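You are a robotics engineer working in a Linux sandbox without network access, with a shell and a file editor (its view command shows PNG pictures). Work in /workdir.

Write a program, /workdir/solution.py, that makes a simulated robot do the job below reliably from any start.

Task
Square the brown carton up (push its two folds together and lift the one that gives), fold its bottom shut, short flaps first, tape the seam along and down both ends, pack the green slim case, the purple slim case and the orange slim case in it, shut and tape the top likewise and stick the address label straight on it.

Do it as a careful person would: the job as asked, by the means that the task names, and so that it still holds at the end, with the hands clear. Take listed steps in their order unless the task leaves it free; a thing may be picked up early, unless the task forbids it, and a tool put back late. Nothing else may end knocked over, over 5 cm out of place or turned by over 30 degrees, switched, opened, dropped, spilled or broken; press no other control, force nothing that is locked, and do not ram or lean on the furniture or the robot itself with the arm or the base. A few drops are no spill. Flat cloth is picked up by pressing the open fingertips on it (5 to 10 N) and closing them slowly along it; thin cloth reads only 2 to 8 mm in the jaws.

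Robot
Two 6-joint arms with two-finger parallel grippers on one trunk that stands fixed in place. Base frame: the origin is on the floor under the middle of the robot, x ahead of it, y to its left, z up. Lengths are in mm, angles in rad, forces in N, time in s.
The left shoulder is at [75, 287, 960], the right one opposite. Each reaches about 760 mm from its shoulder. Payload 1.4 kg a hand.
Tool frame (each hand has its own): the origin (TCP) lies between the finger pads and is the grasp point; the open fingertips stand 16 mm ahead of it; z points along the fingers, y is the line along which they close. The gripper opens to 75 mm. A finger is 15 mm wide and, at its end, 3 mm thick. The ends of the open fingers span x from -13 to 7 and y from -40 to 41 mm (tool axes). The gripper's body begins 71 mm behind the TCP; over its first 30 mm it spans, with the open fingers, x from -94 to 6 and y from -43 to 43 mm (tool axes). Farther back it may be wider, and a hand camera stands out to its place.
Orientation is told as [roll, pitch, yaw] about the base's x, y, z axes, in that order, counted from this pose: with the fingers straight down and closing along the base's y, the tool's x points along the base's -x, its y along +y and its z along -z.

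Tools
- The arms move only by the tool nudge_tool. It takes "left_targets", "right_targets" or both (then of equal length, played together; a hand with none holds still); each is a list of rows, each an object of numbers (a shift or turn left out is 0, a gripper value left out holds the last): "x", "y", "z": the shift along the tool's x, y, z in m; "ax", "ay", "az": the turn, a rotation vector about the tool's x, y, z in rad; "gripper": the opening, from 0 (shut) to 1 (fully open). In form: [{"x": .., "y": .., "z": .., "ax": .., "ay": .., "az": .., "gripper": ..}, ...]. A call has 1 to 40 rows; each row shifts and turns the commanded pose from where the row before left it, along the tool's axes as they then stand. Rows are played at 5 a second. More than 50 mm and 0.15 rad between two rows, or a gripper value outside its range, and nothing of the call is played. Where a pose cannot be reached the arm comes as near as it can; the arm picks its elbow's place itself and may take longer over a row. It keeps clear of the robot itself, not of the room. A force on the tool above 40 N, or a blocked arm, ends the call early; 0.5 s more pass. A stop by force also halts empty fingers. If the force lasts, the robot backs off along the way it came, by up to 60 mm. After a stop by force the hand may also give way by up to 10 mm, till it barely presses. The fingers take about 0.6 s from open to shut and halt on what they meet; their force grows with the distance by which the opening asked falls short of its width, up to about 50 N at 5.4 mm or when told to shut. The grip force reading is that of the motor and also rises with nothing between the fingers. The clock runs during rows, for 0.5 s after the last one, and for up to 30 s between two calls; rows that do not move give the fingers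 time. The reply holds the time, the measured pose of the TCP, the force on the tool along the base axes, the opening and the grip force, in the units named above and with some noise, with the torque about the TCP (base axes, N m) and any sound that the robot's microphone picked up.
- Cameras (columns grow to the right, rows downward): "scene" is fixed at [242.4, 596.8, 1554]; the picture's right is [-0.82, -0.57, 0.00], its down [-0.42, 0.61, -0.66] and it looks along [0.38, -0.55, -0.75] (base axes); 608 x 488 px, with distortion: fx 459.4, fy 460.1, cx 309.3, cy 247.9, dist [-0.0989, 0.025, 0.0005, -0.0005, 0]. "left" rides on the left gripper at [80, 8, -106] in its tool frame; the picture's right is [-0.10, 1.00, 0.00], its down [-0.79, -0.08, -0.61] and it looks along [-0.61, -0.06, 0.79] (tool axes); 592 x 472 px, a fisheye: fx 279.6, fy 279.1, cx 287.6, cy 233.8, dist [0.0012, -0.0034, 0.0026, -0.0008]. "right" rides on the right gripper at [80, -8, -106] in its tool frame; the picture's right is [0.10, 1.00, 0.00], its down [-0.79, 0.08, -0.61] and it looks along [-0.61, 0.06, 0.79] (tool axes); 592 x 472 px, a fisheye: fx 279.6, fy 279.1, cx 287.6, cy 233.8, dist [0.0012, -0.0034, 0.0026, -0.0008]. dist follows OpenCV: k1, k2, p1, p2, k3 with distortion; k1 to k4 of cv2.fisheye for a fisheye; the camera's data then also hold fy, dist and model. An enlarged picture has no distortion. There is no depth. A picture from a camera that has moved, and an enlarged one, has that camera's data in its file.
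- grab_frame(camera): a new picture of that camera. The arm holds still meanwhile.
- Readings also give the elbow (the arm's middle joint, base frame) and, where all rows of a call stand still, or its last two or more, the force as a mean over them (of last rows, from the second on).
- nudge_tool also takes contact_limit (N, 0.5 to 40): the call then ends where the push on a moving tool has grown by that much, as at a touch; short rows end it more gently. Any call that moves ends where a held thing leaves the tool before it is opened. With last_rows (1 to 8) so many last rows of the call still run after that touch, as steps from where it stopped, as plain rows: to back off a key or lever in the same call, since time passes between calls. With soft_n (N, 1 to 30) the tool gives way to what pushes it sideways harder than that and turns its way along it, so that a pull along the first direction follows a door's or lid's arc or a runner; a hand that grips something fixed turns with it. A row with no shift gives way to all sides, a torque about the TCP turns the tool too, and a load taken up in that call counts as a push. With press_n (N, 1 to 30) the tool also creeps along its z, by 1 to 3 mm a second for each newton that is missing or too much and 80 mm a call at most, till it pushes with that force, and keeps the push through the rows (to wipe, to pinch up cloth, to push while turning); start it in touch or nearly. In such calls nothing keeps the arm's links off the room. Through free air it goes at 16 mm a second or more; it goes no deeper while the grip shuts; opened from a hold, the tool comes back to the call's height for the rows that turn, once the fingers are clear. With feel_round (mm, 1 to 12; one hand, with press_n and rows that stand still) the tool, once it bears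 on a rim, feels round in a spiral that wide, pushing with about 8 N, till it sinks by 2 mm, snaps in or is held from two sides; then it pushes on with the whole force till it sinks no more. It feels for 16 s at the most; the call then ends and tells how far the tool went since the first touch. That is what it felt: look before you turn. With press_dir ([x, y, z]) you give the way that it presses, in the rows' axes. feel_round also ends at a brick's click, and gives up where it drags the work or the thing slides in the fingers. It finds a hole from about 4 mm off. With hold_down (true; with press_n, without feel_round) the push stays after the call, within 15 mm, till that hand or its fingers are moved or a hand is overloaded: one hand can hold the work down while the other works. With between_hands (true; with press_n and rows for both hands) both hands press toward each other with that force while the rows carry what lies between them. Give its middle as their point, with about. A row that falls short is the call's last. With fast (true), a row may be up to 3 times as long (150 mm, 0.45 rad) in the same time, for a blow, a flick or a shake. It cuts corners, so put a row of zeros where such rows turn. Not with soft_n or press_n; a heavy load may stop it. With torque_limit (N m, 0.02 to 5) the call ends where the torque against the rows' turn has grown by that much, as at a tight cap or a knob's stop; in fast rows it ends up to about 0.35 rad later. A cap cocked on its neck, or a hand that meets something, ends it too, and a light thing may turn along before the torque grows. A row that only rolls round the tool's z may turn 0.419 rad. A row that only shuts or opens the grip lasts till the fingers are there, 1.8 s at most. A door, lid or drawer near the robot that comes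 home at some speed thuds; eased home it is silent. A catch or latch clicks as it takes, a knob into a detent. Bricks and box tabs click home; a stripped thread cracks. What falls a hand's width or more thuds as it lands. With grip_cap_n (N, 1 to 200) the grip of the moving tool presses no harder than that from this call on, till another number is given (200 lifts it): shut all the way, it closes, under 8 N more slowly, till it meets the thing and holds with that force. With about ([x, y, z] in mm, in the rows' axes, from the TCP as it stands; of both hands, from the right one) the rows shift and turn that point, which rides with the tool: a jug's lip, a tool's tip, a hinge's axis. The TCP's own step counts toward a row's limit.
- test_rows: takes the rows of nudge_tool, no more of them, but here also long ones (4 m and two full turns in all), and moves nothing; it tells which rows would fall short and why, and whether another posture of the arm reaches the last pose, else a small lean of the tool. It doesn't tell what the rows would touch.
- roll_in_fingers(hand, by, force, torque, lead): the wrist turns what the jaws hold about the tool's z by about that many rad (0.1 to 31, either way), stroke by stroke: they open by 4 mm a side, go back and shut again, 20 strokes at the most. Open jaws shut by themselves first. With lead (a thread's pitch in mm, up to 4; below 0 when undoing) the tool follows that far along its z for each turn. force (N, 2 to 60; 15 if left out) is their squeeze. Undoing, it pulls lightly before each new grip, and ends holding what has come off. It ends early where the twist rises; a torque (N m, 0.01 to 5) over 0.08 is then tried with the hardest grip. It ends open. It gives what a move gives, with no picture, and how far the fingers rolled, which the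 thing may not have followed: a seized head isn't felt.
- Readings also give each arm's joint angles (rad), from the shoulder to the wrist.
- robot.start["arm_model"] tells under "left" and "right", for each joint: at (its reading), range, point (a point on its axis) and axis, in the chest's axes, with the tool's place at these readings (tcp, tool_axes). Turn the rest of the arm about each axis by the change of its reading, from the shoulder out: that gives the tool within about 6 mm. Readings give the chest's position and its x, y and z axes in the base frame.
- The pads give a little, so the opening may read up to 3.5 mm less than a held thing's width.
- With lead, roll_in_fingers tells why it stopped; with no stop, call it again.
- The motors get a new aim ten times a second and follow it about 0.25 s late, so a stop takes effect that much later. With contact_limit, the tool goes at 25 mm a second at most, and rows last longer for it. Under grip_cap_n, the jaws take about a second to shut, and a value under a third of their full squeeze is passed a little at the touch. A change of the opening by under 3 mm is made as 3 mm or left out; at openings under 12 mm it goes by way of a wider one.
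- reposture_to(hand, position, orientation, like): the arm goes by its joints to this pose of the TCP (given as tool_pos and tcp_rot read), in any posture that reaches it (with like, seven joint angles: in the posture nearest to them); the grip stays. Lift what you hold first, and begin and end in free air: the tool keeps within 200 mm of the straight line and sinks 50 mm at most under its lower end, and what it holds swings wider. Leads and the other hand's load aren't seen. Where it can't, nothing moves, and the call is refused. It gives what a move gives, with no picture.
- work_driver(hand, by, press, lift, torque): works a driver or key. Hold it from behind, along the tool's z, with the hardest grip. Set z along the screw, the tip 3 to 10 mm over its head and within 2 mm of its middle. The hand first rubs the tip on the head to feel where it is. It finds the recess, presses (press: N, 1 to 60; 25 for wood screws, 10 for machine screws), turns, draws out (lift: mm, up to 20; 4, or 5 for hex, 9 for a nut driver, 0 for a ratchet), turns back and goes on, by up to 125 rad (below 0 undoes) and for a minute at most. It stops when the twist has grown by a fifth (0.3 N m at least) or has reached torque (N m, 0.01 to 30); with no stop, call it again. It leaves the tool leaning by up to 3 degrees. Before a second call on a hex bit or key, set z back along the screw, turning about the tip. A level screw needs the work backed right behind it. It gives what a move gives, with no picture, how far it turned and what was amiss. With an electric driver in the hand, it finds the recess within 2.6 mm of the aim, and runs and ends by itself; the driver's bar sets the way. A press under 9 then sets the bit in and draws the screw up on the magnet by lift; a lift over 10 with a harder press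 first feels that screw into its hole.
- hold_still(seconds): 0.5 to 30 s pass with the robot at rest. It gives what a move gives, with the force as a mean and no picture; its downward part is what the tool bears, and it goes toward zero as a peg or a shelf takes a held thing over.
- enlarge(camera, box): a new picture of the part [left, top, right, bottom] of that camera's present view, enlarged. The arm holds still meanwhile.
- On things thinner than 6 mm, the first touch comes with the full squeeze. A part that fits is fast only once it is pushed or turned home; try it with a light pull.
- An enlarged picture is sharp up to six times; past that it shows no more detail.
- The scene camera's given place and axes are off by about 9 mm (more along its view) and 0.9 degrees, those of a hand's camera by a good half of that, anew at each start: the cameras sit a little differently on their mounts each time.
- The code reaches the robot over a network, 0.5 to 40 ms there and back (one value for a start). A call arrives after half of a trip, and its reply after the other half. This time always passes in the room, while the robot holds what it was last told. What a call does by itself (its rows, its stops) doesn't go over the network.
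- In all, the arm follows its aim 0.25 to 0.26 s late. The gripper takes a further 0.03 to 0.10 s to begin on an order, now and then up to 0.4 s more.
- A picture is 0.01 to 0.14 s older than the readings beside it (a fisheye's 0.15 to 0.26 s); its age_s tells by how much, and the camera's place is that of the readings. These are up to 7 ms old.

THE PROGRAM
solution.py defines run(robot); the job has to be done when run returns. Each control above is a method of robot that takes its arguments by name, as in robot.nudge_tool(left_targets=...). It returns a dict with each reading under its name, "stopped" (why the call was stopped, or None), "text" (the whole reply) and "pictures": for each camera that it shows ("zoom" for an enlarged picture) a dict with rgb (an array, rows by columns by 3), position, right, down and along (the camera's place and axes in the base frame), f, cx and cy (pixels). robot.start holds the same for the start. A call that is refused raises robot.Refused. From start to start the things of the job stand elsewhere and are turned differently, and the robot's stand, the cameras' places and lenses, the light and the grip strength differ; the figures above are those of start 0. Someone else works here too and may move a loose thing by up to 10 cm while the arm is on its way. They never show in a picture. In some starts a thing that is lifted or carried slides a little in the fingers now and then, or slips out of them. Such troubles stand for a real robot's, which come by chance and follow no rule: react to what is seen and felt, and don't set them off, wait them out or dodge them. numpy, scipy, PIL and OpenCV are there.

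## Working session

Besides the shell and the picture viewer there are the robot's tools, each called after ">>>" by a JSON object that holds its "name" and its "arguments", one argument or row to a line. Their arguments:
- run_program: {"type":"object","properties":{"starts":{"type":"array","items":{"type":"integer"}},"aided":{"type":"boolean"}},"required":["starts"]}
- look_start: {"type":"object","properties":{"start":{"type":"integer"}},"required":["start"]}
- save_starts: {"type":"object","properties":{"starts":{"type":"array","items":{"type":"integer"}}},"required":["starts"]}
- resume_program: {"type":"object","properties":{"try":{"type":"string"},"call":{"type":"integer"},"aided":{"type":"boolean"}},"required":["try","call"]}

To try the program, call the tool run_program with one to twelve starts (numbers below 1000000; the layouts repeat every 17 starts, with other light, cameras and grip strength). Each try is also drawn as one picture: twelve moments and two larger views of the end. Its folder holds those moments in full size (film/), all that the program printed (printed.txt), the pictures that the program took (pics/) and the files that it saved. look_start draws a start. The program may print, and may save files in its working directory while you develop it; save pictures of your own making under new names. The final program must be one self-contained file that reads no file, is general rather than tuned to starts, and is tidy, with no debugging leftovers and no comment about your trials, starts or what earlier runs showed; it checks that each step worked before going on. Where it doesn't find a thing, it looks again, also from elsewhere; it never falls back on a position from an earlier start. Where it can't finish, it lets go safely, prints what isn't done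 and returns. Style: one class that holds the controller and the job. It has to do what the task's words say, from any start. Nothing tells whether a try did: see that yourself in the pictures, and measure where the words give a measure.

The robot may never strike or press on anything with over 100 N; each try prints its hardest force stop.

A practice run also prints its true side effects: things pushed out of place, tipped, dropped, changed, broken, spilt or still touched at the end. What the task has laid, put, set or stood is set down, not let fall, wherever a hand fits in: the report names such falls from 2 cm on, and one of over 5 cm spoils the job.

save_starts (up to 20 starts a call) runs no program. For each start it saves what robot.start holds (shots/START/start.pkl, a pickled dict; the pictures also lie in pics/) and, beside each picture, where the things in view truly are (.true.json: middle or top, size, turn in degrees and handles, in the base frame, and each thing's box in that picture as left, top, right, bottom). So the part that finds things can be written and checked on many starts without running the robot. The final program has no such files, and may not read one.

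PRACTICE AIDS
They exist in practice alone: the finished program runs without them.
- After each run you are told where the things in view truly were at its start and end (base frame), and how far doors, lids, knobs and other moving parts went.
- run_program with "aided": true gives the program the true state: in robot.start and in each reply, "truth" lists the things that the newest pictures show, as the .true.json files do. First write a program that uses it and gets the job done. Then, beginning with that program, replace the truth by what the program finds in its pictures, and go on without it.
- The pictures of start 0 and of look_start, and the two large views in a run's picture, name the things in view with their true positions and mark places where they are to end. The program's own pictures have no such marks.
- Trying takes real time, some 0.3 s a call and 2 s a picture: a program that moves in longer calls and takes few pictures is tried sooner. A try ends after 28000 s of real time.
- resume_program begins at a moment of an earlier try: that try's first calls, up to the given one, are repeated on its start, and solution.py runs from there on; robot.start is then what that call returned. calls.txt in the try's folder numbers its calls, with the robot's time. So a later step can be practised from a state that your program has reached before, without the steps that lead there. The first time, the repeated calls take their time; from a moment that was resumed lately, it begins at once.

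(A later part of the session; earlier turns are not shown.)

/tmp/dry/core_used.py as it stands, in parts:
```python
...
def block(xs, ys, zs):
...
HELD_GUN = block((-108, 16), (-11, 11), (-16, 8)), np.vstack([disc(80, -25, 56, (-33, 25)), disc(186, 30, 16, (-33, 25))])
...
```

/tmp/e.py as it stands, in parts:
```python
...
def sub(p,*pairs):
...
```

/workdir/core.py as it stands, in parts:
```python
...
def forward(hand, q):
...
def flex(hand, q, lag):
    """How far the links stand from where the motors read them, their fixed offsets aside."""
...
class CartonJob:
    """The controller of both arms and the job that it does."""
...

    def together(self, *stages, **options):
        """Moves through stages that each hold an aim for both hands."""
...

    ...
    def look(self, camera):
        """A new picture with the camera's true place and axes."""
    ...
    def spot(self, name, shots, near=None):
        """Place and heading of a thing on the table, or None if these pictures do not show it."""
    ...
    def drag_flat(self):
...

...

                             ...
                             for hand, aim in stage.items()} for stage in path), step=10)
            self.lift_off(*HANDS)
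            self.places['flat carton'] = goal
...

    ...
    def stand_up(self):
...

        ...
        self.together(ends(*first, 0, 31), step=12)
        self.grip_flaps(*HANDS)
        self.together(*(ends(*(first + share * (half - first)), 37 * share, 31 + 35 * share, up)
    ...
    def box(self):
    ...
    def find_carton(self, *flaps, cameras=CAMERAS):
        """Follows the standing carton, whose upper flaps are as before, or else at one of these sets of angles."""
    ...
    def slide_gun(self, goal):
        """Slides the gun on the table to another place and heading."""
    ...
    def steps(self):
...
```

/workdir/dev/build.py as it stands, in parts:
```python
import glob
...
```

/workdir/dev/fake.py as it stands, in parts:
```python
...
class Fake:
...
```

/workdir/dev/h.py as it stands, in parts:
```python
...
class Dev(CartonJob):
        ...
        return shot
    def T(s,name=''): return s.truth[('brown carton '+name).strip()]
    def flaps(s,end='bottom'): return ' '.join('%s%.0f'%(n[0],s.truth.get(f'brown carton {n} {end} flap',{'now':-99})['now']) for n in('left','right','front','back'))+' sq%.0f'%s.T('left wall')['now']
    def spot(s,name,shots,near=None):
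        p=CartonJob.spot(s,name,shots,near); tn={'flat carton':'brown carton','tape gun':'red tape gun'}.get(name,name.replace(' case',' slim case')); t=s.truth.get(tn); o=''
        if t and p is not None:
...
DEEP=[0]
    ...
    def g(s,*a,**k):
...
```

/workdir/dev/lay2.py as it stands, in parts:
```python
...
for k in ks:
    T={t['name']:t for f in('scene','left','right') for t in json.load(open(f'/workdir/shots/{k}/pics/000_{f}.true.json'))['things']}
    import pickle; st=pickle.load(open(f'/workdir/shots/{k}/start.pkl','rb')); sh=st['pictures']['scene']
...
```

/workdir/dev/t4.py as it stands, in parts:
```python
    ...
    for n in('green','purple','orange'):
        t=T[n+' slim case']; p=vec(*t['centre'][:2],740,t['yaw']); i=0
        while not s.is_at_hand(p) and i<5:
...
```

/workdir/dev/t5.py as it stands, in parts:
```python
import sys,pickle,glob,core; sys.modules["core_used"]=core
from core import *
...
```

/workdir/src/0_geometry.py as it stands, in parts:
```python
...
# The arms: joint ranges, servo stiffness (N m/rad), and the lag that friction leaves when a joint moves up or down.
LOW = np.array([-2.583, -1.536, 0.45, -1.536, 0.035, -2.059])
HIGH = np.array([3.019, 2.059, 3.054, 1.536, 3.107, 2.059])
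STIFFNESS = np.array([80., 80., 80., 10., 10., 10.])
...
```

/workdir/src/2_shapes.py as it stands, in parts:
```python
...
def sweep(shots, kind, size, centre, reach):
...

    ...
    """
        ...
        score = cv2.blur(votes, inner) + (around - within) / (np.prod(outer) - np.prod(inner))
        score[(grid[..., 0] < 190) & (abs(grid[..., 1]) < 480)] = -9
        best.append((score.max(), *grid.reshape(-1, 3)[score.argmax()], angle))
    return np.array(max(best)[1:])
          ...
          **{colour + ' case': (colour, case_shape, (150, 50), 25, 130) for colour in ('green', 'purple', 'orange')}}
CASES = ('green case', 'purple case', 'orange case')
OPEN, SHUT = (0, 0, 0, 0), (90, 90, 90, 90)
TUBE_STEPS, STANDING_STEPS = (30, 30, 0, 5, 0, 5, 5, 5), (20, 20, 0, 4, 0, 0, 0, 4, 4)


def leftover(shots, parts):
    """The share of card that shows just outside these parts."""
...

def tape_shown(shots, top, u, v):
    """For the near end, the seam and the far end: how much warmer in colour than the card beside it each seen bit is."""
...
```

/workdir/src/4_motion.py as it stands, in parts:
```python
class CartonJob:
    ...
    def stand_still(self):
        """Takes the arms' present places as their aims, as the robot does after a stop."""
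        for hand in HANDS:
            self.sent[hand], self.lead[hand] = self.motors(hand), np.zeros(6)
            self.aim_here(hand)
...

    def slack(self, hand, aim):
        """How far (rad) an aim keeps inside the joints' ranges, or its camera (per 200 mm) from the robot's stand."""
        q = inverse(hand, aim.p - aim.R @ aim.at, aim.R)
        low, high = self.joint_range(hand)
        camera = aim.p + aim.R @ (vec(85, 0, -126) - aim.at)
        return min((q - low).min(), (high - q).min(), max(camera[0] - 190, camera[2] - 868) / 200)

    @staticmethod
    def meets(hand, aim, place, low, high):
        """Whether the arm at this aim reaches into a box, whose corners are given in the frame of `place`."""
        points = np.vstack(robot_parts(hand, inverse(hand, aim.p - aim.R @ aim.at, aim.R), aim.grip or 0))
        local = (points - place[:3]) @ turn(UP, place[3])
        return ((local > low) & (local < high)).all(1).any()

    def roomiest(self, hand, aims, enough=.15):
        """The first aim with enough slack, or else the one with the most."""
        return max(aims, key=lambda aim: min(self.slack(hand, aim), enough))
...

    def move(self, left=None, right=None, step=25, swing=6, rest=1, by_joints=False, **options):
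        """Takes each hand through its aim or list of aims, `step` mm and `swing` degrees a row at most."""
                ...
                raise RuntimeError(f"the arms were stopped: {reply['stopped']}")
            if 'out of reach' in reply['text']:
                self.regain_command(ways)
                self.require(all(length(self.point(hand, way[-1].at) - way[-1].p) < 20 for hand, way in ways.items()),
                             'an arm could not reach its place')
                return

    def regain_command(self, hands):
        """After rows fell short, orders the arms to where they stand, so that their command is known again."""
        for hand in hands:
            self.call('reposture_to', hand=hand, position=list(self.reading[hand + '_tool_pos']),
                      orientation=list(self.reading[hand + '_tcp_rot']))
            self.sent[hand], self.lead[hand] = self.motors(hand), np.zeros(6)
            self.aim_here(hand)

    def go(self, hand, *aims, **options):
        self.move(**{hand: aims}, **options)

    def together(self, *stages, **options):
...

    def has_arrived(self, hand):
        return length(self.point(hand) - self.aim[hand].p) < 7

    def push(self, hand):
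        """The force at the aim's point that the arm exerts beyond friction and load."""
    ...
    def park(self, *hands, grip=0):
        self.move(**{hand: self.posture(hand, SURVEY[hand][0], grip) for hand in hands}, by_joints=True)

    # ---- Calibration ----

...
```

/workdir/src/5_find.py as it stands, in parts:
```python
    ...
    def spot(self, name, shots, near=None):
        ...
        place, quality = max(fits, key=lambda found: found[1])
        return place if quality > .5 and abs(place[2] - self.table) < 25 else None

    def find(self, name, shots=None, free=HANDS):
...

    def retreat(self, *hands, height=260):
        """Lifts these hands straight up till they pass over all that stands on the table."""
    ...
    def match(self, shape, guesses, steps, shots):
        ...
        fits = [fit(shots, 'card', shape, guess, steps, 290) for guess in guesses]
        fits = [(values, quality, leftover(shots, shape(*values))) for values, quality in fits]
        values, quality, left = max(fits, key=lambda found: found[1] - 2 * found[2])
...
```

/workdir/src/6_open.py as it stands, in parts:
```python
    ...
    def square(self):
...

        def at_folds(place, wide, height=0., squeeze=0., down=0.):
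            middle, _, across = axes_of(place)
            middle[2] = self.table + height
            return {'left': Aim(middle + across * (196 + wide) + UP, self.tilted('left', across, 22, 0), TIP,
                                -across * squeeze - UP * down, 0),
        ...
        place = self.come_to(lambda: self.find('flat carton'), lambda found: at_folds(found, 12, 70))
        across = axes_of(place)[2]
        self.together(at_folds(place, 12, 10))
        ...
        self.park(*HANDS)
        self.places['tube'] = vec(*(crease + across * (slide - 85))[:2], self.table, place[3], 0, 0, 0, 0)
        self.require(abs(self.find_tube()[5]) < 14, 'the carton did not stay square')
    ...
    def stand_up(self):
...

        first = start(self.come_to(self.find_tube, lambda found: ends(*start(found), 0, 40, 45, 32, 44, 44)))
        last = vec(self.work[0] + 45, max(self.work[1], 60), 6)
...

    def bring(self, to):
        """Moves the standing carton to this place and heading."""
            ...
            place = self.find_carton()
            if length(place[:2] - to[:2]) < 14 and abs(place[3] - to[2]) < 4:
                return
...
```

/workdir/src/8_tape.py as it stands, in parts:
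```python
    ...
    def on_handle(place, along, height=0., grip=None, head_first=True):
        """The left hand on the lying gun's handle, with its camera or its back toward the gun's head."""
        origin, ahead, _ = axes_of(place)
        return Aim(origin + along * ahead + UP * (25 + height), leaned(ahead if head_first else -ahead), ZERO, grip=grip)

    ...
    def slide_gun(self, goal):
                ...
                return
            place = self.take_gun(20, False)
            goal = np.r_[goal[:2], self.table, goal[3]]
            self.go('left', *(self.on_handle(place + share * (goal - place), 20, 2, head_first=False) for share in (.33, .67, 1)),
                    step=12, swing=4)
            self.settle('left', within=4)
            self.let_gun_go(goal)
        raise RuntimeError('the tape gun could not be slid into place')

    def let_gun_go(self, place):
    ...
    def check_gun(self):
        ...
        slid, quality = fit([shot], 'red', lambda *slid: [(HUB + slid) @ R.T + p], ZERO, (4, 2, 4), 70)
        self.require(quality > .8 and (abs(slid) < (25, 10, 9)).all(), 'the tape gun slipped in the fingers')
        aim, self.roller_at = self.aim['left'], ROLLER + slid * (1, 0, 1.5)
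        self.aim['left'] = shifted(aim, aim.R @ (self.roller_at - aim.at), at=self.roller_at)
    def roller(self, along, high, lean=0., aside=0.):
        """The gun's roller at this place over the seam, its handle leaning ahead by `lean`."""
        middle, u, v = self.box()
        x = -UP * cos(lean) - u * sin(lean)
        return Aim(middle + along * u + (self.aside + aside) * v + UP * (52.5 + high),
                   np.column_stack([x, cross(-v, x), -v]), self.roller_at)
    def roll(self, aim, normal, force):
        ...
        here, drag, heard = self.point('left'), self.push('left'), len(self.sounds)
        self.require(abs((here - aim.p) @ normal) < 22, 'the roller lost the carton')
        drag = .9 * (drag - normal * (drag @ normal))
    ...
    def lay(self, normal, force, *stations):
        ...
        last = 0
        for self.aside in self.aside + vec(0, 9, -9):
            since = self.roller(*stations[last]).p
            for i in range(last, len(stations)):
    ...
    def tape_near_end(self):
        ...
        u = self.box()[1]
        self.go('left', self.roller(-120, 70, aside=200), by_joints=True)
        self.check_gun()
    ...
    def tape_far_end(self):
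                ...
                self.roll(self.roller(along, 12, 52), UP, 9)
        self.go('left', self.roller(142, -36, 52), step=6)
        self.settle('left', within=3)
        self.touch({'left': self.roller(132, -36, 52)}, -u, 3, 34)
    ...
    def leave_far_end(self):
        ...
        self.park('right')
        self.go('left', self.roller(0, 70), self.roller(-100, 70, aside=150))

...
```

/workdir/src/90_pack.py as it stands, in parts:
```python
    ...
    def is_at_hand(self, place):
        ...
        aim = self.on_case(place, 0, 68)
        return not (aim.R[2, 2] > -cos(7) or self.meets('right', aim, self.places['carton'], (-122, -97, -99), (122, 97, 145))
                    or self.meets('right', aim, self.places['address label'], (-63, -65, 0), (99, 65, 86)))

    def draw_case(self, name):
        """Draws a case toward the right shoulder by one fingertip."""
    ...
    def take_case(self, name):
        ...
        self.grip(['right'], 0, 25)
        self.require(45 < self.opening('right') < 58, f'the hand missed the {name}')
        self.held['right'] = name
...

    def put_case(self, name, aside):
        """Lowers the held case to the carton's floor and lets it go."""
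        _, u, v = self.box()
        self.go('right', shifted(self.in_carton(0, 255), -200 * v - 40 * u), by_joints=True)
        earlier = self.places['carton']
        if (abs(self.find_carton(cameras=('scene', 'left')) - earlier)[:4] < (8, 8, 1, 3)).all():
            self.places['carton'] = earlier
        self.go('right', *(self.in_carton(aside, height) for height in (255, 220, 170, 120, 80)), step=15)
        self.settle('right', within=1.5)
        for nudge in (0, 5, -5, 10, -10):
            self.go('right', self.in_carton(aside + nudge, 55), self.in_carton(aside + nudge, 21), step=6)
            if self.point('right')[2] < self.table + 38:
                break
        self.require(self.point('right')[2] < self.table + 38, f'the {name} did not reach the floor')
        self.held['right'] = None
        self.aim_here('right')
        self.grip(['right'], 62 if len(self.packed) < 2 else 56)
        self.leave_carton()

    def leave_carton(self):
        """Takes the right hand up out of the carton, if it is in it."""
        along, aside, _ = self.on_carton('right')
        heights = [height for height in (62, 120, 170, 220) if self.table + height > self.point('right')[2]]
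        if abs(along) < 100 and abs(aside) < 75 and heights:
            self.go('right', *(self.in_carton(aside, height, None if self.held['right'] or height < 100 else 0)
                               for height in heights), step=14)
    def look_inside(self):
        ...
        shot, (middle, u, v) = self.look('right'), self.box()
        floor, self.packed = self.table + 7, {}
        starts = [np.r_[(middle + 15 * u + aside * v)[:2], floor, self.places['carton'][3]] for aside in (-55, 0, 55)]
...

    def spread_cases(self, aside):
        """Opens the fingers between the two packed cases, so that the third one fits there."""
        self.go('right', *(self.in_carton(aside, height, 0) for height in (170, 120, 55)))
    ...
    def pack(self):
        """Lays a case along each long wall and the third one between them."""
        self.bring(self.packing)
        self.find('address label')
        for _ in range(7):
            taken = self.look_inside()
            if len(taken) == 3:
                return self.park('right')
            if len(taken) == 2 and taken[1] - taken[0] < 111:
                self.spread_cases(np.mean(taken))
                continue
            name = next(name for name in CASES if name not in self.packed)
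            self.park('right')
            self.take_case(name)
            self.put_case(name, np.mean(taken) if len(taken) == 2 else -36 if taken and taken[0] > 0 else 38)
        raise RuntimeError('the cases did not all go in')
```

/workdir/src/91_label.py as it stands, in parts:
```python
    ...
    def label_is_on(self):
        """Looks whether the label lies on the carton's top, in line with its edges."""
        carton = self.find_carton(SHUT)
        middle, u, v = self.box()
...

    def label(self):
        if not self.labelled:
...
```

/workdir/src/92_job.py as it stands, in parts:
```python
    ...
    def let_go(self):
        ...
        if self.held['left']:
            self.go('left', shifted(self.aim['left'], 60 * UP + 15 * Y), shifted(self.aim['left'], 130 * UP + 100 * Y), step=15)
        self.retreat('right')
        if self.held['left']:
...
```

```bash
cd /workdir/dev; cat e.py; python3 - <<'E'
from e import *
sub('0_geometry.py','-1.536, 0.035, -2.059]','-1.536, 0.22, -2.059]','1.536, 3.107, 2.059]','1.536, 2.92, 2.059]')
sub('4_motion.py',
('    def slack(self, hand, aim):','    def roomiest('),'''    def slack(self, hand, aim):
        """How far (rad) an aim keeps inside the joints' ranges, or its camera (per 200 mm) from the robot's stand."""
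        q = inverse(hand, aim.p - aim.R @ aim.at, aim.R)
        low, high = self.joint_range(hand)
        x, y, z = aim.p + aim.R @ (vec(85, 0, -126) - aim.at)
        stand = min(max(x - 190, z - 880), max(np.hypot(x - 60, abs(y) - 300) - 105, z - 1030))
        return min((q - low).min(), (high - q).min(), stand / 200)

    def clearance(self, hand, aim, *names):
        """How far the arm at this aim keeps from these things."""
        parts = robot_parts(hand, inverse(hand, aim.p - aim.R @ aim.at, aim.R), aim.grip or 0)
        points = np.vstack([(part + part[:, None]).reshape(-1, 3) / 2 for part in parts])
        local = {name: (points - self.places[name][:3]) @ turn(UP, self.places[name][3]) for name in names}
        return min(np.maximum(low - local[name], local[name] - high).max(1).min() for name in names for low, high in BOXES[name])

''',
"by_joints=False, **options):","by_joints=False, again=True, **options):",
("            if 'out of reach' in reply['text']:",'    def go(self'),'''            if 'out of reach' in reply['text']:
                self.regain_command(*ways)
                miss = max(length(self.point(hand, way[-1].at) - way[-1].p) for hand, way in ways.items())
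                self.require(miss < (70 if again else 25), 'an arm could not reach its place')
                if again:
                    self.move(**{hand: way[-1] for hand, way in ways.items()}, step=step, rest=rest, again=False, **options)
                return

    def regain_command(self, *hands):
        """Orders the arms to where they stand, so that their command is known again after rows that fell short."""
        for hand in hands:
            self.sent[hand], self.lead[hand] = self.motors(hand), np.zeros(6)
            self.call('reposture_to', hand=hand, position=list(self.reading[hand + '_tool_pos']),
                      orientation=list(self.reading[hand + '_tcp_rot']), like=list(self.reading[hand + '_joint angles']))
            self.aim_here(hand)

''',
("    def has_arrived(self, hand):","    def push(self"),'''    def has_arrived(self, hand, within=7):
        """Whether nothing has held the hand off its aim or above it."""
        miss = self.point(hand) - self.aim[hand].p
        return length(np.maximum(miss, (-np.inf, -np.inf, 0))) < within

''',
"SURVEY[hand][0], grip) for hand in hands}, by_joints=True)\n","SURVEY[hand][0], grip) for hand in hands}, by_joints=True)\n        self.regain_command(*hands)\n")
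sub('2_shapes.py',
"        score[(grid[..., 0] < 190) & (abs(grid[..., 1]) < 480)] = -9\n","        score[(grid[..., 0] < 190) & (abs(grid[..., 1]) < 480)] = -9\n",
"CASES = ('green case', 'purple case', 'orange case')\n",'''CASES = ('green case', 'purple case', 'orange case')
# The corners of the boxes that hold each thing, in its own frame.
BOXES = {'carton': [((-114, -89, -137), (114, 89, 137))], 'address label': [((-57, -60, 0), (86, 60, 80))],
         'tape gun': [((-62, -12, 0), (70, 12, 42)), ((70, -50, 0), (245, 80, 58))],
         **dict.fromkeys(CASES, [((-77, -26, 0), (77, 26, 38))])}
''',
("def leftover(shots, parts):","def tape_shown"),'''def leftover(shots, kind, parts, radius):
    """How much of the colour shows just outside these parts, as a share of what shows inside."""
    outside = inside = 0
    for shot in shots:
        view = window(shot, kind, np.vstack(parts).mean(0), radius)
        mask = outline(view, parts)
        rim = cv2.dilate(mask, np.ones((41, 41))) - cv2.dilate(mask, np.ones((7, 7)))
        outside += (view[0][rim > 0] > .5).sum()
        inside += (view[0][mask > 0] > .5).sum()
    return outside / max(inside, 1)


''')
sub('5_find.py',
"        return place if quality > .5 and abs(place[2] - self.table) < 25 else None\n",
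"        apart = name not in CASES or leftover(shots, kind, shape(*place), radius) < .3\n        return place if quality > .5 and apart and abs(place[2] - self.table) < 25 else None\n",
"height=260","height=300","leftover(shots, shape(*values))","leftover(shots, 'card', shape(*values), 290)")
sub('6_open.py',
"lambda found: ends(*start(found), 0, 40, 45, 32, 44, 44)","lambda found: ends(*start(found), 0, 40, 45, 32, 15, 44)",
("        def at_folds(place, wide,","        across = axes_of(place)[2]"),'''        def at_folds(place, wide, height=0., squeeze=0., down=0., back=0.):
            middle, ahead, across = axes_of(place)
            middle = np.r_[(middle - back * ahead)[:2], self.table + height]
            return {'left': Aim(middle + across * (196 + wide) + UP, self.tilted('left', across, 22, 0), TIP,
                                -across * squeeze - UP * down, 0),
                    'right': Aim(middle - across * (196 + wide) + UP * rest, self.tilted('right', across, 23, 0), jig,
                                 across * squeeze - UP * down, gap)}

        def grasped(place):
            """The place between the fingertips, which is nearer than the carton's where things crowd the hands."""
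            places = [place - np.r_[back * axes_of(place)[1], 0] for back in (0, 12, 24, 36)]
            return max(places, key=lambda at: min(14, *(self.clearance(hand, aim, 'address label', 'tape gun')
                                                        for hand, aim in at_folds(at, 12).items())))

        place = self.come_to(lambda: grasped(self.find('flat carton')), lambda found: at_folds(found, 12, 70))
'''.replace(", back=0.):\n            middle, ahead, across = axes_of(place)\n            middle = np.r_[(middle - back * ahead)[:2], self.table + height]","):\n            middle, _, across = axes_of(place)\n            middle[2] = self.table + height"),
"self.places['tube'] = vec(*(crease + across * (slide - 85))[:2],","self.places['tube'] = vec(*(crease + across * (slide - 85) + (self.places['flat carton'] - place)[:3])[:2],\n                                 ",
"    def bring(self, to):","    def bring(self, to, within=14):",
"< 14 and abs(place[3] - to[2]) < 4:","< within and abs(place[3] - to[2]) < .3 * within:")
sub('8_tape.py',
"        origin, ahead, _ = axes_of(place)\n        return Aim(origin + along","        origin, ahead, _ = axes_of(place)\n        return Aim(origin + along",
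("            place = self.take_gun(20, False)","            self.settle('left', within=4)"),'''            goal = np.r_[goal[:2], self.table, goal[3]]
            along = max((20, 0, -20, -40), key=lambda along: min(
                .1, *(self.slack('left', self.on_handle(end, along, 35, head_first=False)) for end in (place, goal))))
            place = self.take_gun(along, False)
            self.go('left', *(self.on_handle(place + share * (goal - place), along, 2, head_first=False) for share in (.33, .67, 1)),
                    step=12, swing=4)
''',
"(25, 10, 9)","(25, 10, 15)","slid * (1, 0, 1.5)","slid * (1, 0, .7)",
'''its handle leaning ahead by `lean`."""''','''its handle leaning ahead by `lean`, which draws it to the left."""''',
"(self.aside + aside) * v","(self.aside + aside + 3 - lean / 7.5) * v",
"@ normal) < 22,","@ normal) < 32,",
"        self.go('left', self.roller(142, -36, 52), step=6)\n","        self.aside -= 8\n        self.go('left', self.roller(142, -36, 52), step=6)\n",
"        for self.aside in self.aside + vec(0, 9, -9):\n            if any(","        for self.aside in self.aside + vec(0, -10, 10):\n            if any(",
"self.roller(-120, 70, aside=200), by_joints=True)","self.roller(-110, 70, aside=110), by_joints=True)",
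"self.roller(-100, 70, aside=150))","self.roller(-80, 70, aside=110))")
sub('90_pack.py',
("        return not (aim.R[2, 2]","    def draw_case"),'''        return aim.R[2, 2] < -cos(7) and self.clearance('right', aim, 'carton', 'address label') > 6

''',
"45 < self.opening('right') < 58","33 < self.opening('right') < 58",
("    def put_case(self, name, aside):","    def leave_carton"),'''    def put_case(self, name, aside):
        """Lowers the held case to the carton's floor, or else onto the cases that lie there, and lets it go."""
        _, u, v = self.box()
        self.go('right', shifted(self.in_carton(0, 255), -200 * v - 40 * u), by_joints=True)
        self.go('right', self.in_carton(0, 255))
        earlier = self.places['carton']
        if (abs(self.find_carton(cameras=('scene', 'left')) - earlier)[:4] < (8, 8, 1, 3)).all():
            self.places['carton'] = earlier
        for heights in (255, 220, 170), (120, 80):
            self.go('right', *(self.in_carton(aside, height) for height in heights), step=15)
            self.settle('right', within=3)
            self.require(self.has_arrived('right', 10), f'the {name} met the carton')
        for nudge in (0, 5, -5, 10, -10, 0):
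            self.go('right', self.in_carton(aside + nudge, 62), self.in_carton(aside + nudge, 40), step=6)
            if self.point('right')[2] < self.table + 51:
                self.go('right', self.in_carton(aside + nudge, 21), step=6)
            if self.point('right')[2] < self.table + 38:
                break
        self.require(self.point('right')[2] < self.table + 72, f'the {name} did not go into the carton')
        self.held['right'] = None
        self.aim_here('right')
        self.grip(['right'], self.opening('right') + (11 if len(self.packed) < 2 else 5))
        self.leave_carton()

''',
("        floor, self.packed = self.table + 7, {}","    def spread_cases"),'''        starts = [np.r_[(middle + 15 * u + aside * v)[:2], self.table + 7, self.places['carton'][3]] for aside in (-55, 0, 55)]
        for name in CASES:
            place, quality = max((fit([shot], THINGS[name][0], case_shape, start, (8, 8, 0, 4), 130) for start in starts),
                                 key=lambda found: found[1])
            if quality > .4 and (abs((place[:3] - middle) @ np.c_[u, v]) < (70, 85)).all():
                self.packed[name] = (place[:3] - middle) @ v
        return sorted(self.packed.values())

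''',
'''"""Opens the fingers between the two packed cases, so that the third one fits there."""''','''"""Goes down beside the packed cases and opens the fingers in the middle, which pushes the cases to the walls."""''',
("        self.bring(self.packing)\n","        raise RuntimeError('the cases did not all go in')"),'''        self.bring(self.packing)
        self.find('address label')
        spreads = 0
        for _ in range(7):
            taken = self.look_inside()
            if len(taken) == 3:
                return self.park('right')
            if spreads < 2 and len(taken) == 2 and 62 < taken[1] - taken[0] < 111:
                self.spread_cases(np.mean(taken))
                spreads += 1
            elif spreads < 2 and len(taken) == 1 and abs(taken[0]) < 24:
                self.spread_cases(-36 if taken[0] > 0 else 38)
                spreads += 1
            else:
                name = next(name for name in CASES if name not in self.packed)
                self.park('right')
                self.bring(self.packing, 25)
                self.take_case(name)
                self.put_case(name, np.mean(taken) if len(taken) == 2 else -36 if taken and taken[0] > 0 else 38)
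''')
sub('91_label.py',
("        carton = self.find_carton(SHUT)","    def label(self)"),'''        shots, carton, (middle, _, v) = self.looks(), self.places['carton'], self.box()
        place, quality = fit(shots, 'white', label_shape, np.r_[middle + 43 * v - 22.5 * UP, carton[3]], (10, 10, 0, 3), 130)
        carton = self.match(standing_shape, [carton], STANDING_STEPS, [dict(shot, screens=label_shape(*place)) for shot in shots])
        if quality < .6 or carton is None:
            return False
        middle, u, v = axes_of(carton)
        return abs(place[3] - carton[3]) < 8 and (abs((place[:3] - middle) @ np.c_[u, v]) < (56, 54)).all()

''')
sub('92_job.py',
"        for hand in HANDS:\n            if self.opening","        self.call('hold_still', seconds=1)\n        for hand in HANDS:\n            if self.opening",
"            self.go('left', shifted(self.aim['left'], 60 * UP + 15 * Y), shifted(self.aim['left'], 130 * UP + 100 * Y), step=15)\n",
"            rise = max(self.table + 260 - self.point('left', ROLLER)[2], 0)\n            self.go('left', shifted(self.aim['left'], rise * UP), step=15)\n")
E
cd ..; python3 dev/build.py; cat dev/fake.py | cut -c1-200 | head -40; sed -n 1,32p src/1_vision.py | cut -c1-150
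```

```text
import re,glob
def sub(p,*pairs):
    p='/workdir/src/'+p; s=open(p).read()
    for a,b in zip(pairs[::2],pairs[1::2]):
        if isinstance(a,tuple):
            i=s.index(a[0]); j=s.index(a[1],i) if a[1] else len(s); s=s[:i]+b+s[j:]
        else:
            assert a in s,(p,a[:70]); s=s.replace(a,b)
    open(p,'w').write(s)
"""ideal robot for dry runs: follows its command exactly"""
import sys,os,pickle; os.makedirs('/tmp/dry',exist_ok=True); os.chdir('/tmp/dry'); sys.path.insert(0,'/workdir/dev')
from h import *
class Fake:
    Refused=Exception
    def __init__(s,n):
        s.start=pickle.load(open(f'/workdir/shots/{n}/start.pkl','rb')); s.r=dict(s.start)
        s.P={h:forward(h,np.delete(s.r[h+'_joint angles'],2)) for h in HANDS}
    def nudge_tool(s,**k):
        for h in HANDS:
            p,R=s.P[h]
            for w in k.get(h+'_targets',[]):
                p=p+R@vec(*[w.get(a,0) for a in'xyz'])*1000; R=R@matrix([w.get(a,0) for a in('ax','ay','az')])
                if 'gripper' in w: s.r[h+'_grip_width']=w['gripper']*75
            s.P[h]=p,R; s.r[h+'_joint angles']=np.insert(inverse(h,p,R),2,0); s.r[h+'_tool_pos']=p; s.r[h+'_tcp_rot']=Rotation.from_matrix(R@FINGERS_DOWN).as_euler('xyz')
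        return dict(s.r,stopped=None,text='')
    def grab_frame(s,camera): return dict(s.r,stopped=None,text='')
    def hold_still(s,seconds): return dict(s.r,stopped=None,text='')
if __name__=='__main__':
    s=Dev(Fake(4)); s.nopics=1; t=time.time(); S=s.survey(); print(time.time()-t); print(open('trace.txt').read()[-500:])
    s=Dev(Fake(4)); im=[]
    for c in CAMERAS:
        x=s.look(c); m=hidden(x,5); a=x['rgb'].copy(); a[m,0]=160; im.append(cv2.resize(a,(500,400)))
    cv2.imwrite('/workdir/dev/a.png',np.hstack(im)[:,:,::-1])


# Joint angles (degrees) from which the cameras are calibrated; the first is the resting place.
SURVEY = {
    'left': [(-25, -38, 128, 62, 78, -30), (38, 31, 63, 74, 137, -82), (66, 38, 102, 63, 168, -56),
             (-11, -34, 149, -18, 90, -53), (48, 6, 161, -60, 143, -48), (56, 40, 61, 77, 158, 80),
             (39, 40, 46, 73, 130, 79), (44, 17, 76, 79, 105, 95), (43, 13, 65, 71, 91, 46),
             (-41, 1, 161, -31, 24, 109), (-18, 15, 161, -63, 59, 57), (12, -37, 153, -32, 71, 101),
             (-24, 24, 47, 79, 57, -25)],
    'right': [(0, -25, 116, 66, 75, 0), (52, 46, 61, 57, 149, -70), (66, 32, 49, 78, 169, -20),
              (43, -26, 107, 42, 94, -68), (3, -26, 104, 50, 55, -87), (59, 27, 145, -78, 142, -88),
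              (46, 34, 137, -66, 103, -76), (-10, -37, 149, -3, 61, -32), (48, 16, 135, -63, 77, 82),
              (-12, -1, 115, 70, 17, 72), (40, 30, 54, 73, 75, 92), (60, 14, 85, 60, 112, 107),
              (55, 57, 43, 59, 148, 44)]}
# Further postures from which either hand looks for what did not show.
LOOKOUTS = (-25, -38, 128, 62, 78, -30), (5, 5, 95, 62, 85, 0), (35, 0, 95, 70, 105, 40)
# Likely size of each camera's errors: six joint offsets, shift and twist of the mount, focal length.
SPREAD = np.array([[.03] * 6 + [4.] * 3 + [.006] * 3 + [.005]] * 2 + [[0.] * 6 + [7.] * 3 + [.01] * 3 + [.005]])


def pixels(shot, local):
    """Pixels of points given in the camera's axes."""
    off_axis = np.hypot(local[..., 0], local[..., 1]) + 1e-9
    k = shot['dist']
    if shot['model'] == 'fisheye':
        angle = np.arctan2(off_axis, local[..., 2])
        radius = angle * np.polyval([*k[::-1], 1], np.minimum(angle, 1.4) ** 2)
    else:
        radius = off_axis / np.maximum(local[..., 2], .01 * off_axis)
        radius = radius * np.polyval([k[1], k[0], 1], np.minimum(radius, 1.2) ** 2)
    scale = vec(shot['f'], shot['fy']) / (1 + shot['stretch'])
    return local[..., :2] * (radius / off_axis)[..., None] * scale + (shot['cx'], shot['cy'])
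```

```bash
cd /workdir/dev; python3 - <<'E'
from e import *
sub('1_vision.py','102, 63, 168,','102, 63, 160,','49, 78, 169,','49, 78, 160,')
E
sed -i 's/^    def hold_still(s,seconds).*/&\n    def reposture_to(s,**k): return dict(s.r,stopped=None,text="")/' fake.py
cat > fd.py <<'E'
"""whole job, dry, with true places: prints aims with little slack and near misses of things"""
from fake import *
import json,collections
def places(k):
    T={t['name']:t for f in('scene','left','right') for t in json.load(open(f'/workdir/shots/{k}/pics/000_{f}.true.json'))['things']}; P={}
    for name in THINGS:
        t=T.get({'flat carton':'brown carton','tape gun':'red tape gun'}.get(name,name.replace(' case',' slim case')))
        if not t: P[name]=vec(*GUN[k][:2],740,GUN[k][2]); continue
        c=vec(*t['centre']); yaw=t['yaw']
        if name=='flat carton': c=c+turn(UP,yaw)@vec(85,0,0)
        if name=='tape gun': c=c+turn(UP,yaw)@vec(-91,-16,0)
        if name in('flat carton','address label'): yaw+=90
        P[name]=vec(*c[:2],740,yaw)
    return P
GUN=collections.defaultdict(lambda:(450,430,15))
try: GUN.update(pickle.load(open('/workdir/dev/guns.pk','rb')))
except FileNotFoundError: pass
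class F(Dev):
    def looks(s,*a): return []
    def follow(s,shape,g,*a,**k): return vec(*g[0])
    def match(s,*a): return None
    def find(s,name,*a,**k): return s.places[name]
    def calibrate(s): s.park(*HANDS)
    def settle(s,*a,**k): pass
    def require(s,*a): pass
    def check_gun(s): pass
    def push(s,h): return vec(.1,.1,.1)
    def lag_for(s,*a): return np.zeros(6)
    def command_for(s,h,q,aim):
        s.wanted[h]=q; m=s.slack(h,Aim(*forward(h,q),ZERO)); w=s.spot_()
        e=length(forward(h,q)[0]+forward(h,q)[1]@aim.at-aim.p) if not s.bj else 0
        s.cnt+=1
        if m<-.005 or e>3: s.bad[w,h[0],'slack']=min(s.bad.get((w,h[0],'slack'),9),round(m*200-e))
        if s.cnt%2:
          a=Aim(*forward(h,q),ZERO,grip=s.opening(h))
          for n in('address label','tape gun')+CASES:
            if n in s.packed or (n[-4:] in w.replace('take_case','case').replace('draw_case','case')) or (n=='tape gun' and (s.held['left'] or 'gun' in w)) or s.held['right']==n or (n[0]=='a' and 'label' in w): continue
            if length(a.p-s.places[n][:3])>330: continue
            c=s.clearance(h,a,n)
            if c<6: s.bad[w,h[0],n[:3]]=min(s.bad.get((w,h[0],n[:3]),9),round(c))
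        return np.clip(q-flex(h,q,np.zeros(6)),LOW+.003,HIGH-.003)
    def spot_(s):
        f=sys._getframe(2)
        while f.f_code.co_name in('leg','move','go','together','grip','touch','come_to','lift_off','roll','_ro','lay','<genexpr>','grip_flaps'): f=f.f_back
        return f'{f.f_code.co_name}:{f.f_lineno}'
    def move(s,*a,**k): s.bj=k.get('by_joints'); CartonJob.move(s,*a,**k)
    def touch(s,aims,way,force,search=24):
        def d(a): return 7 if not way[2] else a.p[2]-(s.box()[0][2]+52.5) if 'carton' in s.places and a.p[2]>820 and a.at[0]<99 else 0
        s.move(**{h:shifted(a,way*d(a)) for h,a in aims.items()})
    def lay(s,n,f,*st):
        for x in st: s.roll(s.roller(*x),n,f)
    def roll(s,aim,n,f): s.move(aim); return True
    def find_carton(s,*flaps,**k):
        if len(flaps)>2: flaps=[OPEN]
        return Dev.find_carton(s,*flaps,**k)
    def check_tape(s):
        s.look=lambda c:None; C=sys.modules['core_used']; C.tape_shown=lambda *a:[np.ones(3)]*3; return CartonJob.check_tape(s)
    def tape_is_up(s): return True
    def put_case(s,n,a): Dev.put_case(s,n,a); s.packed[n]=a
    def look_inside(s): s.go('right',s.in_carton(0,255,0),by_joints=True); s.go('right',s.in_carton(0,225)); return sorted(s.packed.values())
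    def label_is_on(s): return True
    def ck(s,*a): pass
    def tru(s): return ''
def one(k,upto=99):
    s=F(Fake(k)); s.nopics=1; s.bad={}; s.cnt=0; s.places=places(k); sys.modules['core_used'].fit=lambda *a:(ZERO,1)
    for n,st in list(s.steps().items())[:upto]: st()
    s.slide_gun(s.gun_home)
    return f"{k} work{I(s.work)} "+' '.join(f'{w}/{h}/{n}={v}' for (w,h,n),v in s.bad.items())
if __name__=='__main__':
    from multiprocessing import Pool
    with Pool(os.cpu_count()) as p:
        for o in p.imap(one,[int(a) for a in sys.argv[1:]]): print(o)
E
nproc; python3 - <<'E'
import sys,os,pickle,re,glob
# gun places from the run reports are not on disk: estimate them from the start pictures
sys.path.insert(0,'/workdir/dev')
from fake import *
G={}
for k in range(17):
    s=Dev(Fake(k)); s.nopics=1; s.greys={c:table_colour(s.look(c)) for c in CAMERAS}
    p=CartonJob.spot(s,'tape gun',s.looks()); print(k,p is not None and I(p),end='; ')
    if p is not None: G[k]=(p[0],p[1],p[3])
pickle.dump(G,open('/workdir/dev/guns.pk','wb'))
E
time python3 fd.py 1 5
```

```text
2
0 False; 1 [431,405,727,19]; 2 [249,532,746,108]; 3 [424,344,750,16]; 4 [393,443,724,11]; 5 [418,456,759,18]; 6 [356,451,749,20]; 7 [332,415,725,12]; 8 False; 9 [521,422,747,18]; 10 False; 11 False; 12 False; 13 False; 14 [439,386,743,15]; 15 False; 16 [449,392,750,13]; 1 work[385,65,23] square:983/l/tap=3 square:985/l/tap=4 square:990/l/tap=6 square:1010/l/tap=6 stand_up:1056/l/slack=-16
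5 work[402,68,25] square:981/l/tap=4 square:983/l/tap=4 square:985/l/tap=4 square:990/l/tap=4 square:1010/l/tap=5 stand_up:1056/l/slack=-16
real	0m11.051s
user	0m18.393s
sys	0m1.234s
```

```bash
cd /workdir/dev; python3 - <<'E'
import pickle
G=pickle.load(open('guns.pk','rb')); G[2]=(370,490,10); G[13]=(540,465,17); G[15]=(430,430,15); G[12]=(420,420,15); G[11]=(470,445,15); G[8]=(100,600,60); pickle.dump(G,open('guns.pk','wb'))
s=open('fd.py').read()
s=s.replace("        return np.clip(q-flex","""          if s.bj and 'carton' in s.places and s.cnt>3:
            pl=s.places['carton']; pts=[np.vstack([(p+p[:,None]).reshape(-1,3)/2 for p in robot_parts(h,q,s.opening(h))+([g@a.R.T+a.p for g in HELD_GUN] if h=='left' and s.held[h] else [])+([block((-99,55),(-26,26),(-6,32))@a.R.T+a.p] if s.held[h] in CASES else [])])][0]
            L=(pts-pl[:3])@turn(UP,pl[3]); c=np.maximum(vec(-114,-89,-137)-L,L-vec(114,89,55 if min(pl[7:])>70 else 137 if min(pl[5:7])<40 or min(pl[7:])<20 else 110)).max(1).min()
            if c<15: s.bad[w,h[0],'BOX']=min(s.bad.get((w,h[0],'BOX'),99),round(c))
        return np.clip(q-flex""").replace("if c<6:","if c<3:").replace("while f.f_code.co_name in('leg',","while f.f_code.co_name in('park','leg',")
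open('fd.py','w').write(s)
E
python3 fd.py 0 1 2 3 4 5 6 7 9 10 11 12 13 14 16; sed -n 1056p /tmp/dry/core_used.py
```

```text
0 work[440,65,28] stand_up:1056/l/slack=-16 fold:1171/l/BOX=3 fold:1171/r/BOX=-4
1 work[385,65,23] square:983/l/tap=3 stand_up:1056/l/slack=-16 fold:1171/l/BOX=3 fold:1171/r/BOX=-4
2 work[385,65,23] drag_flat:941/l/slack=-5 stand_up:1056/l/slack=-16 fold:1171/l/BOX=3 fold:1171/r/BOX=-4
3 work[418,65,26] square:981/l/tap=-1 square:983/l/tap=-4 square:985/l/tap=-4 square:990/l/tap=-4 square:1010/l/tap=-3 square:1013/l/tap=1 stand_up:1056/l/slack=-16 fold:1171/l/BOX=3 fold:1171/r/BOX=0
4 work[391,65,24] square:981/l/tap=-1 square:983/l/tap=-4 square:985/l/tap=-1 square:990/l/tap=0 square:1010/l/tap=0 stand_up:1056/l/slack=-16 fold:1171/l/BOX=3 fold:1171/r/BOX=3
5 work[402,68,25] stand_up:1056/l/slack=-16 fold:1171/l/BOX=3 fold:1171/r/BOX=-3
6 work[385,65,23] stand_up:1056/l/slack=-16 fold:1171/l/BOX=3 fold:1171/r/BOX=-4
7 work[385,65,23] square:981/l/tap=1 square:983/l/tap=-1 square:985/l/tap=2 stand_up:1056/l/slack=-16 fold:1171/l/BOX=3 fold:1171/r/BOX=-4
9 work[385,65,23] stand_up:1056/l/slack=-16 fold:1171/l/BOX=3 fold:1171/r/BOX=-4
10 work[385,65,23] drag_flat:942/r/slack=-9 drag_flat:943/r/slack=-10 drag_flat:947/r/slack=-6 drag_flat:947/l/tap=-11 stand_up:1056/l/slack=-16 fold:1171/l/BOX=3 fold:1171/r/BOX=2
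11 work[398,65,24] stand_up:1056/l/slack=-16 fold:1171/l/BOX=3 fold:1171/r/BOX=3
12 work[388,65,23] square:983/l/tap=-4 square:985/l/tap=-4 square:990/l/tap=-4 square:1010/l/tap=-3 stand_up:1056/l/slack=-16 fold:1171/l/BOX=3 fold:1171/r/BOX=0
13 work[409,65,25] stand_up:1056/l/slack=-22 fold:1171/l/BOX=3 fold:1171/r/BOX=2
14 work[385,65,23] square:981/l/tap=0 square:983/l/tap=-5 square:985/l/tap=-4 square:990/l/tap=-4 square:1010/l/tap=-3 stand_up:1056/l/slack=-16 fold:1171/l/BOX=3 fold:1171/r/BOX=-4
16 work[440,65,28] stand_up:1056/l/slack=-16 fold:1171/l/BOX=3 fold:1171/r/BOX=1
        first = start(self.come_to(self.find_tube, lambda found: ends(*start(found), 0, 40, 45, 32, 15, 44)))
```

```bash
cd /workdir/dev; python3 - <<'E'
from e import *
sub('6_open.py',"ends(*start(found), 0, 40, 45, 32, 15, 44)","ends(*start(found), 0, 62, 75, 32, 15, 44)")
E
python3 build.py 2>/dev/null || (cd ..; python3 dev/build.py); python3 fd.py 1 13; cd ..; cat > solution.py <<'E'
import sys; sys.path.insert(0,'/workdir/dev')
from h import *
DEEP[0]=1
def run(robot): full(robot)
E
cat > dev/S <<'E'
#!/bin/bash
# short summary of the newest run (or run $1)
cd /workdir/runs; n=${1:-$(ls | cut -c1-3 | sort -u | tail -1)}; for d in ${n}_*; do echo "--- $d"; sed 's/  */ /g' $d/log.txt | grep -v "^CK.*\(let_go\|calibrate\)" | sed -E "s/ B l.*//; s/, approached as far as the arm can//; s/, .(move|go|together|_ro|_cg|_fo|<genexpr>|<lambda>):[0-9]*.//g; s/\(1 is at the shoulder\)//; s/; the commanded pose is now the measured one//; s/_shape//; s/'//g" | cut -c1-170 | awk '/^CK/{printf "%s ", $2":"$3; c=1; next} {if(c)print ""; c=0; print} END{print ""}' | head -${2:-14}; done
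E
chmod +x dev/S
```

```text
1 work[385,65,23] square:983/l/tap=3 fold:1171/l/BOX=3 fold:1171/r/BOX=-4
13 work[409,65,25] fold:1171/l/BOX=3 fold:1171/r/BOX=2
```

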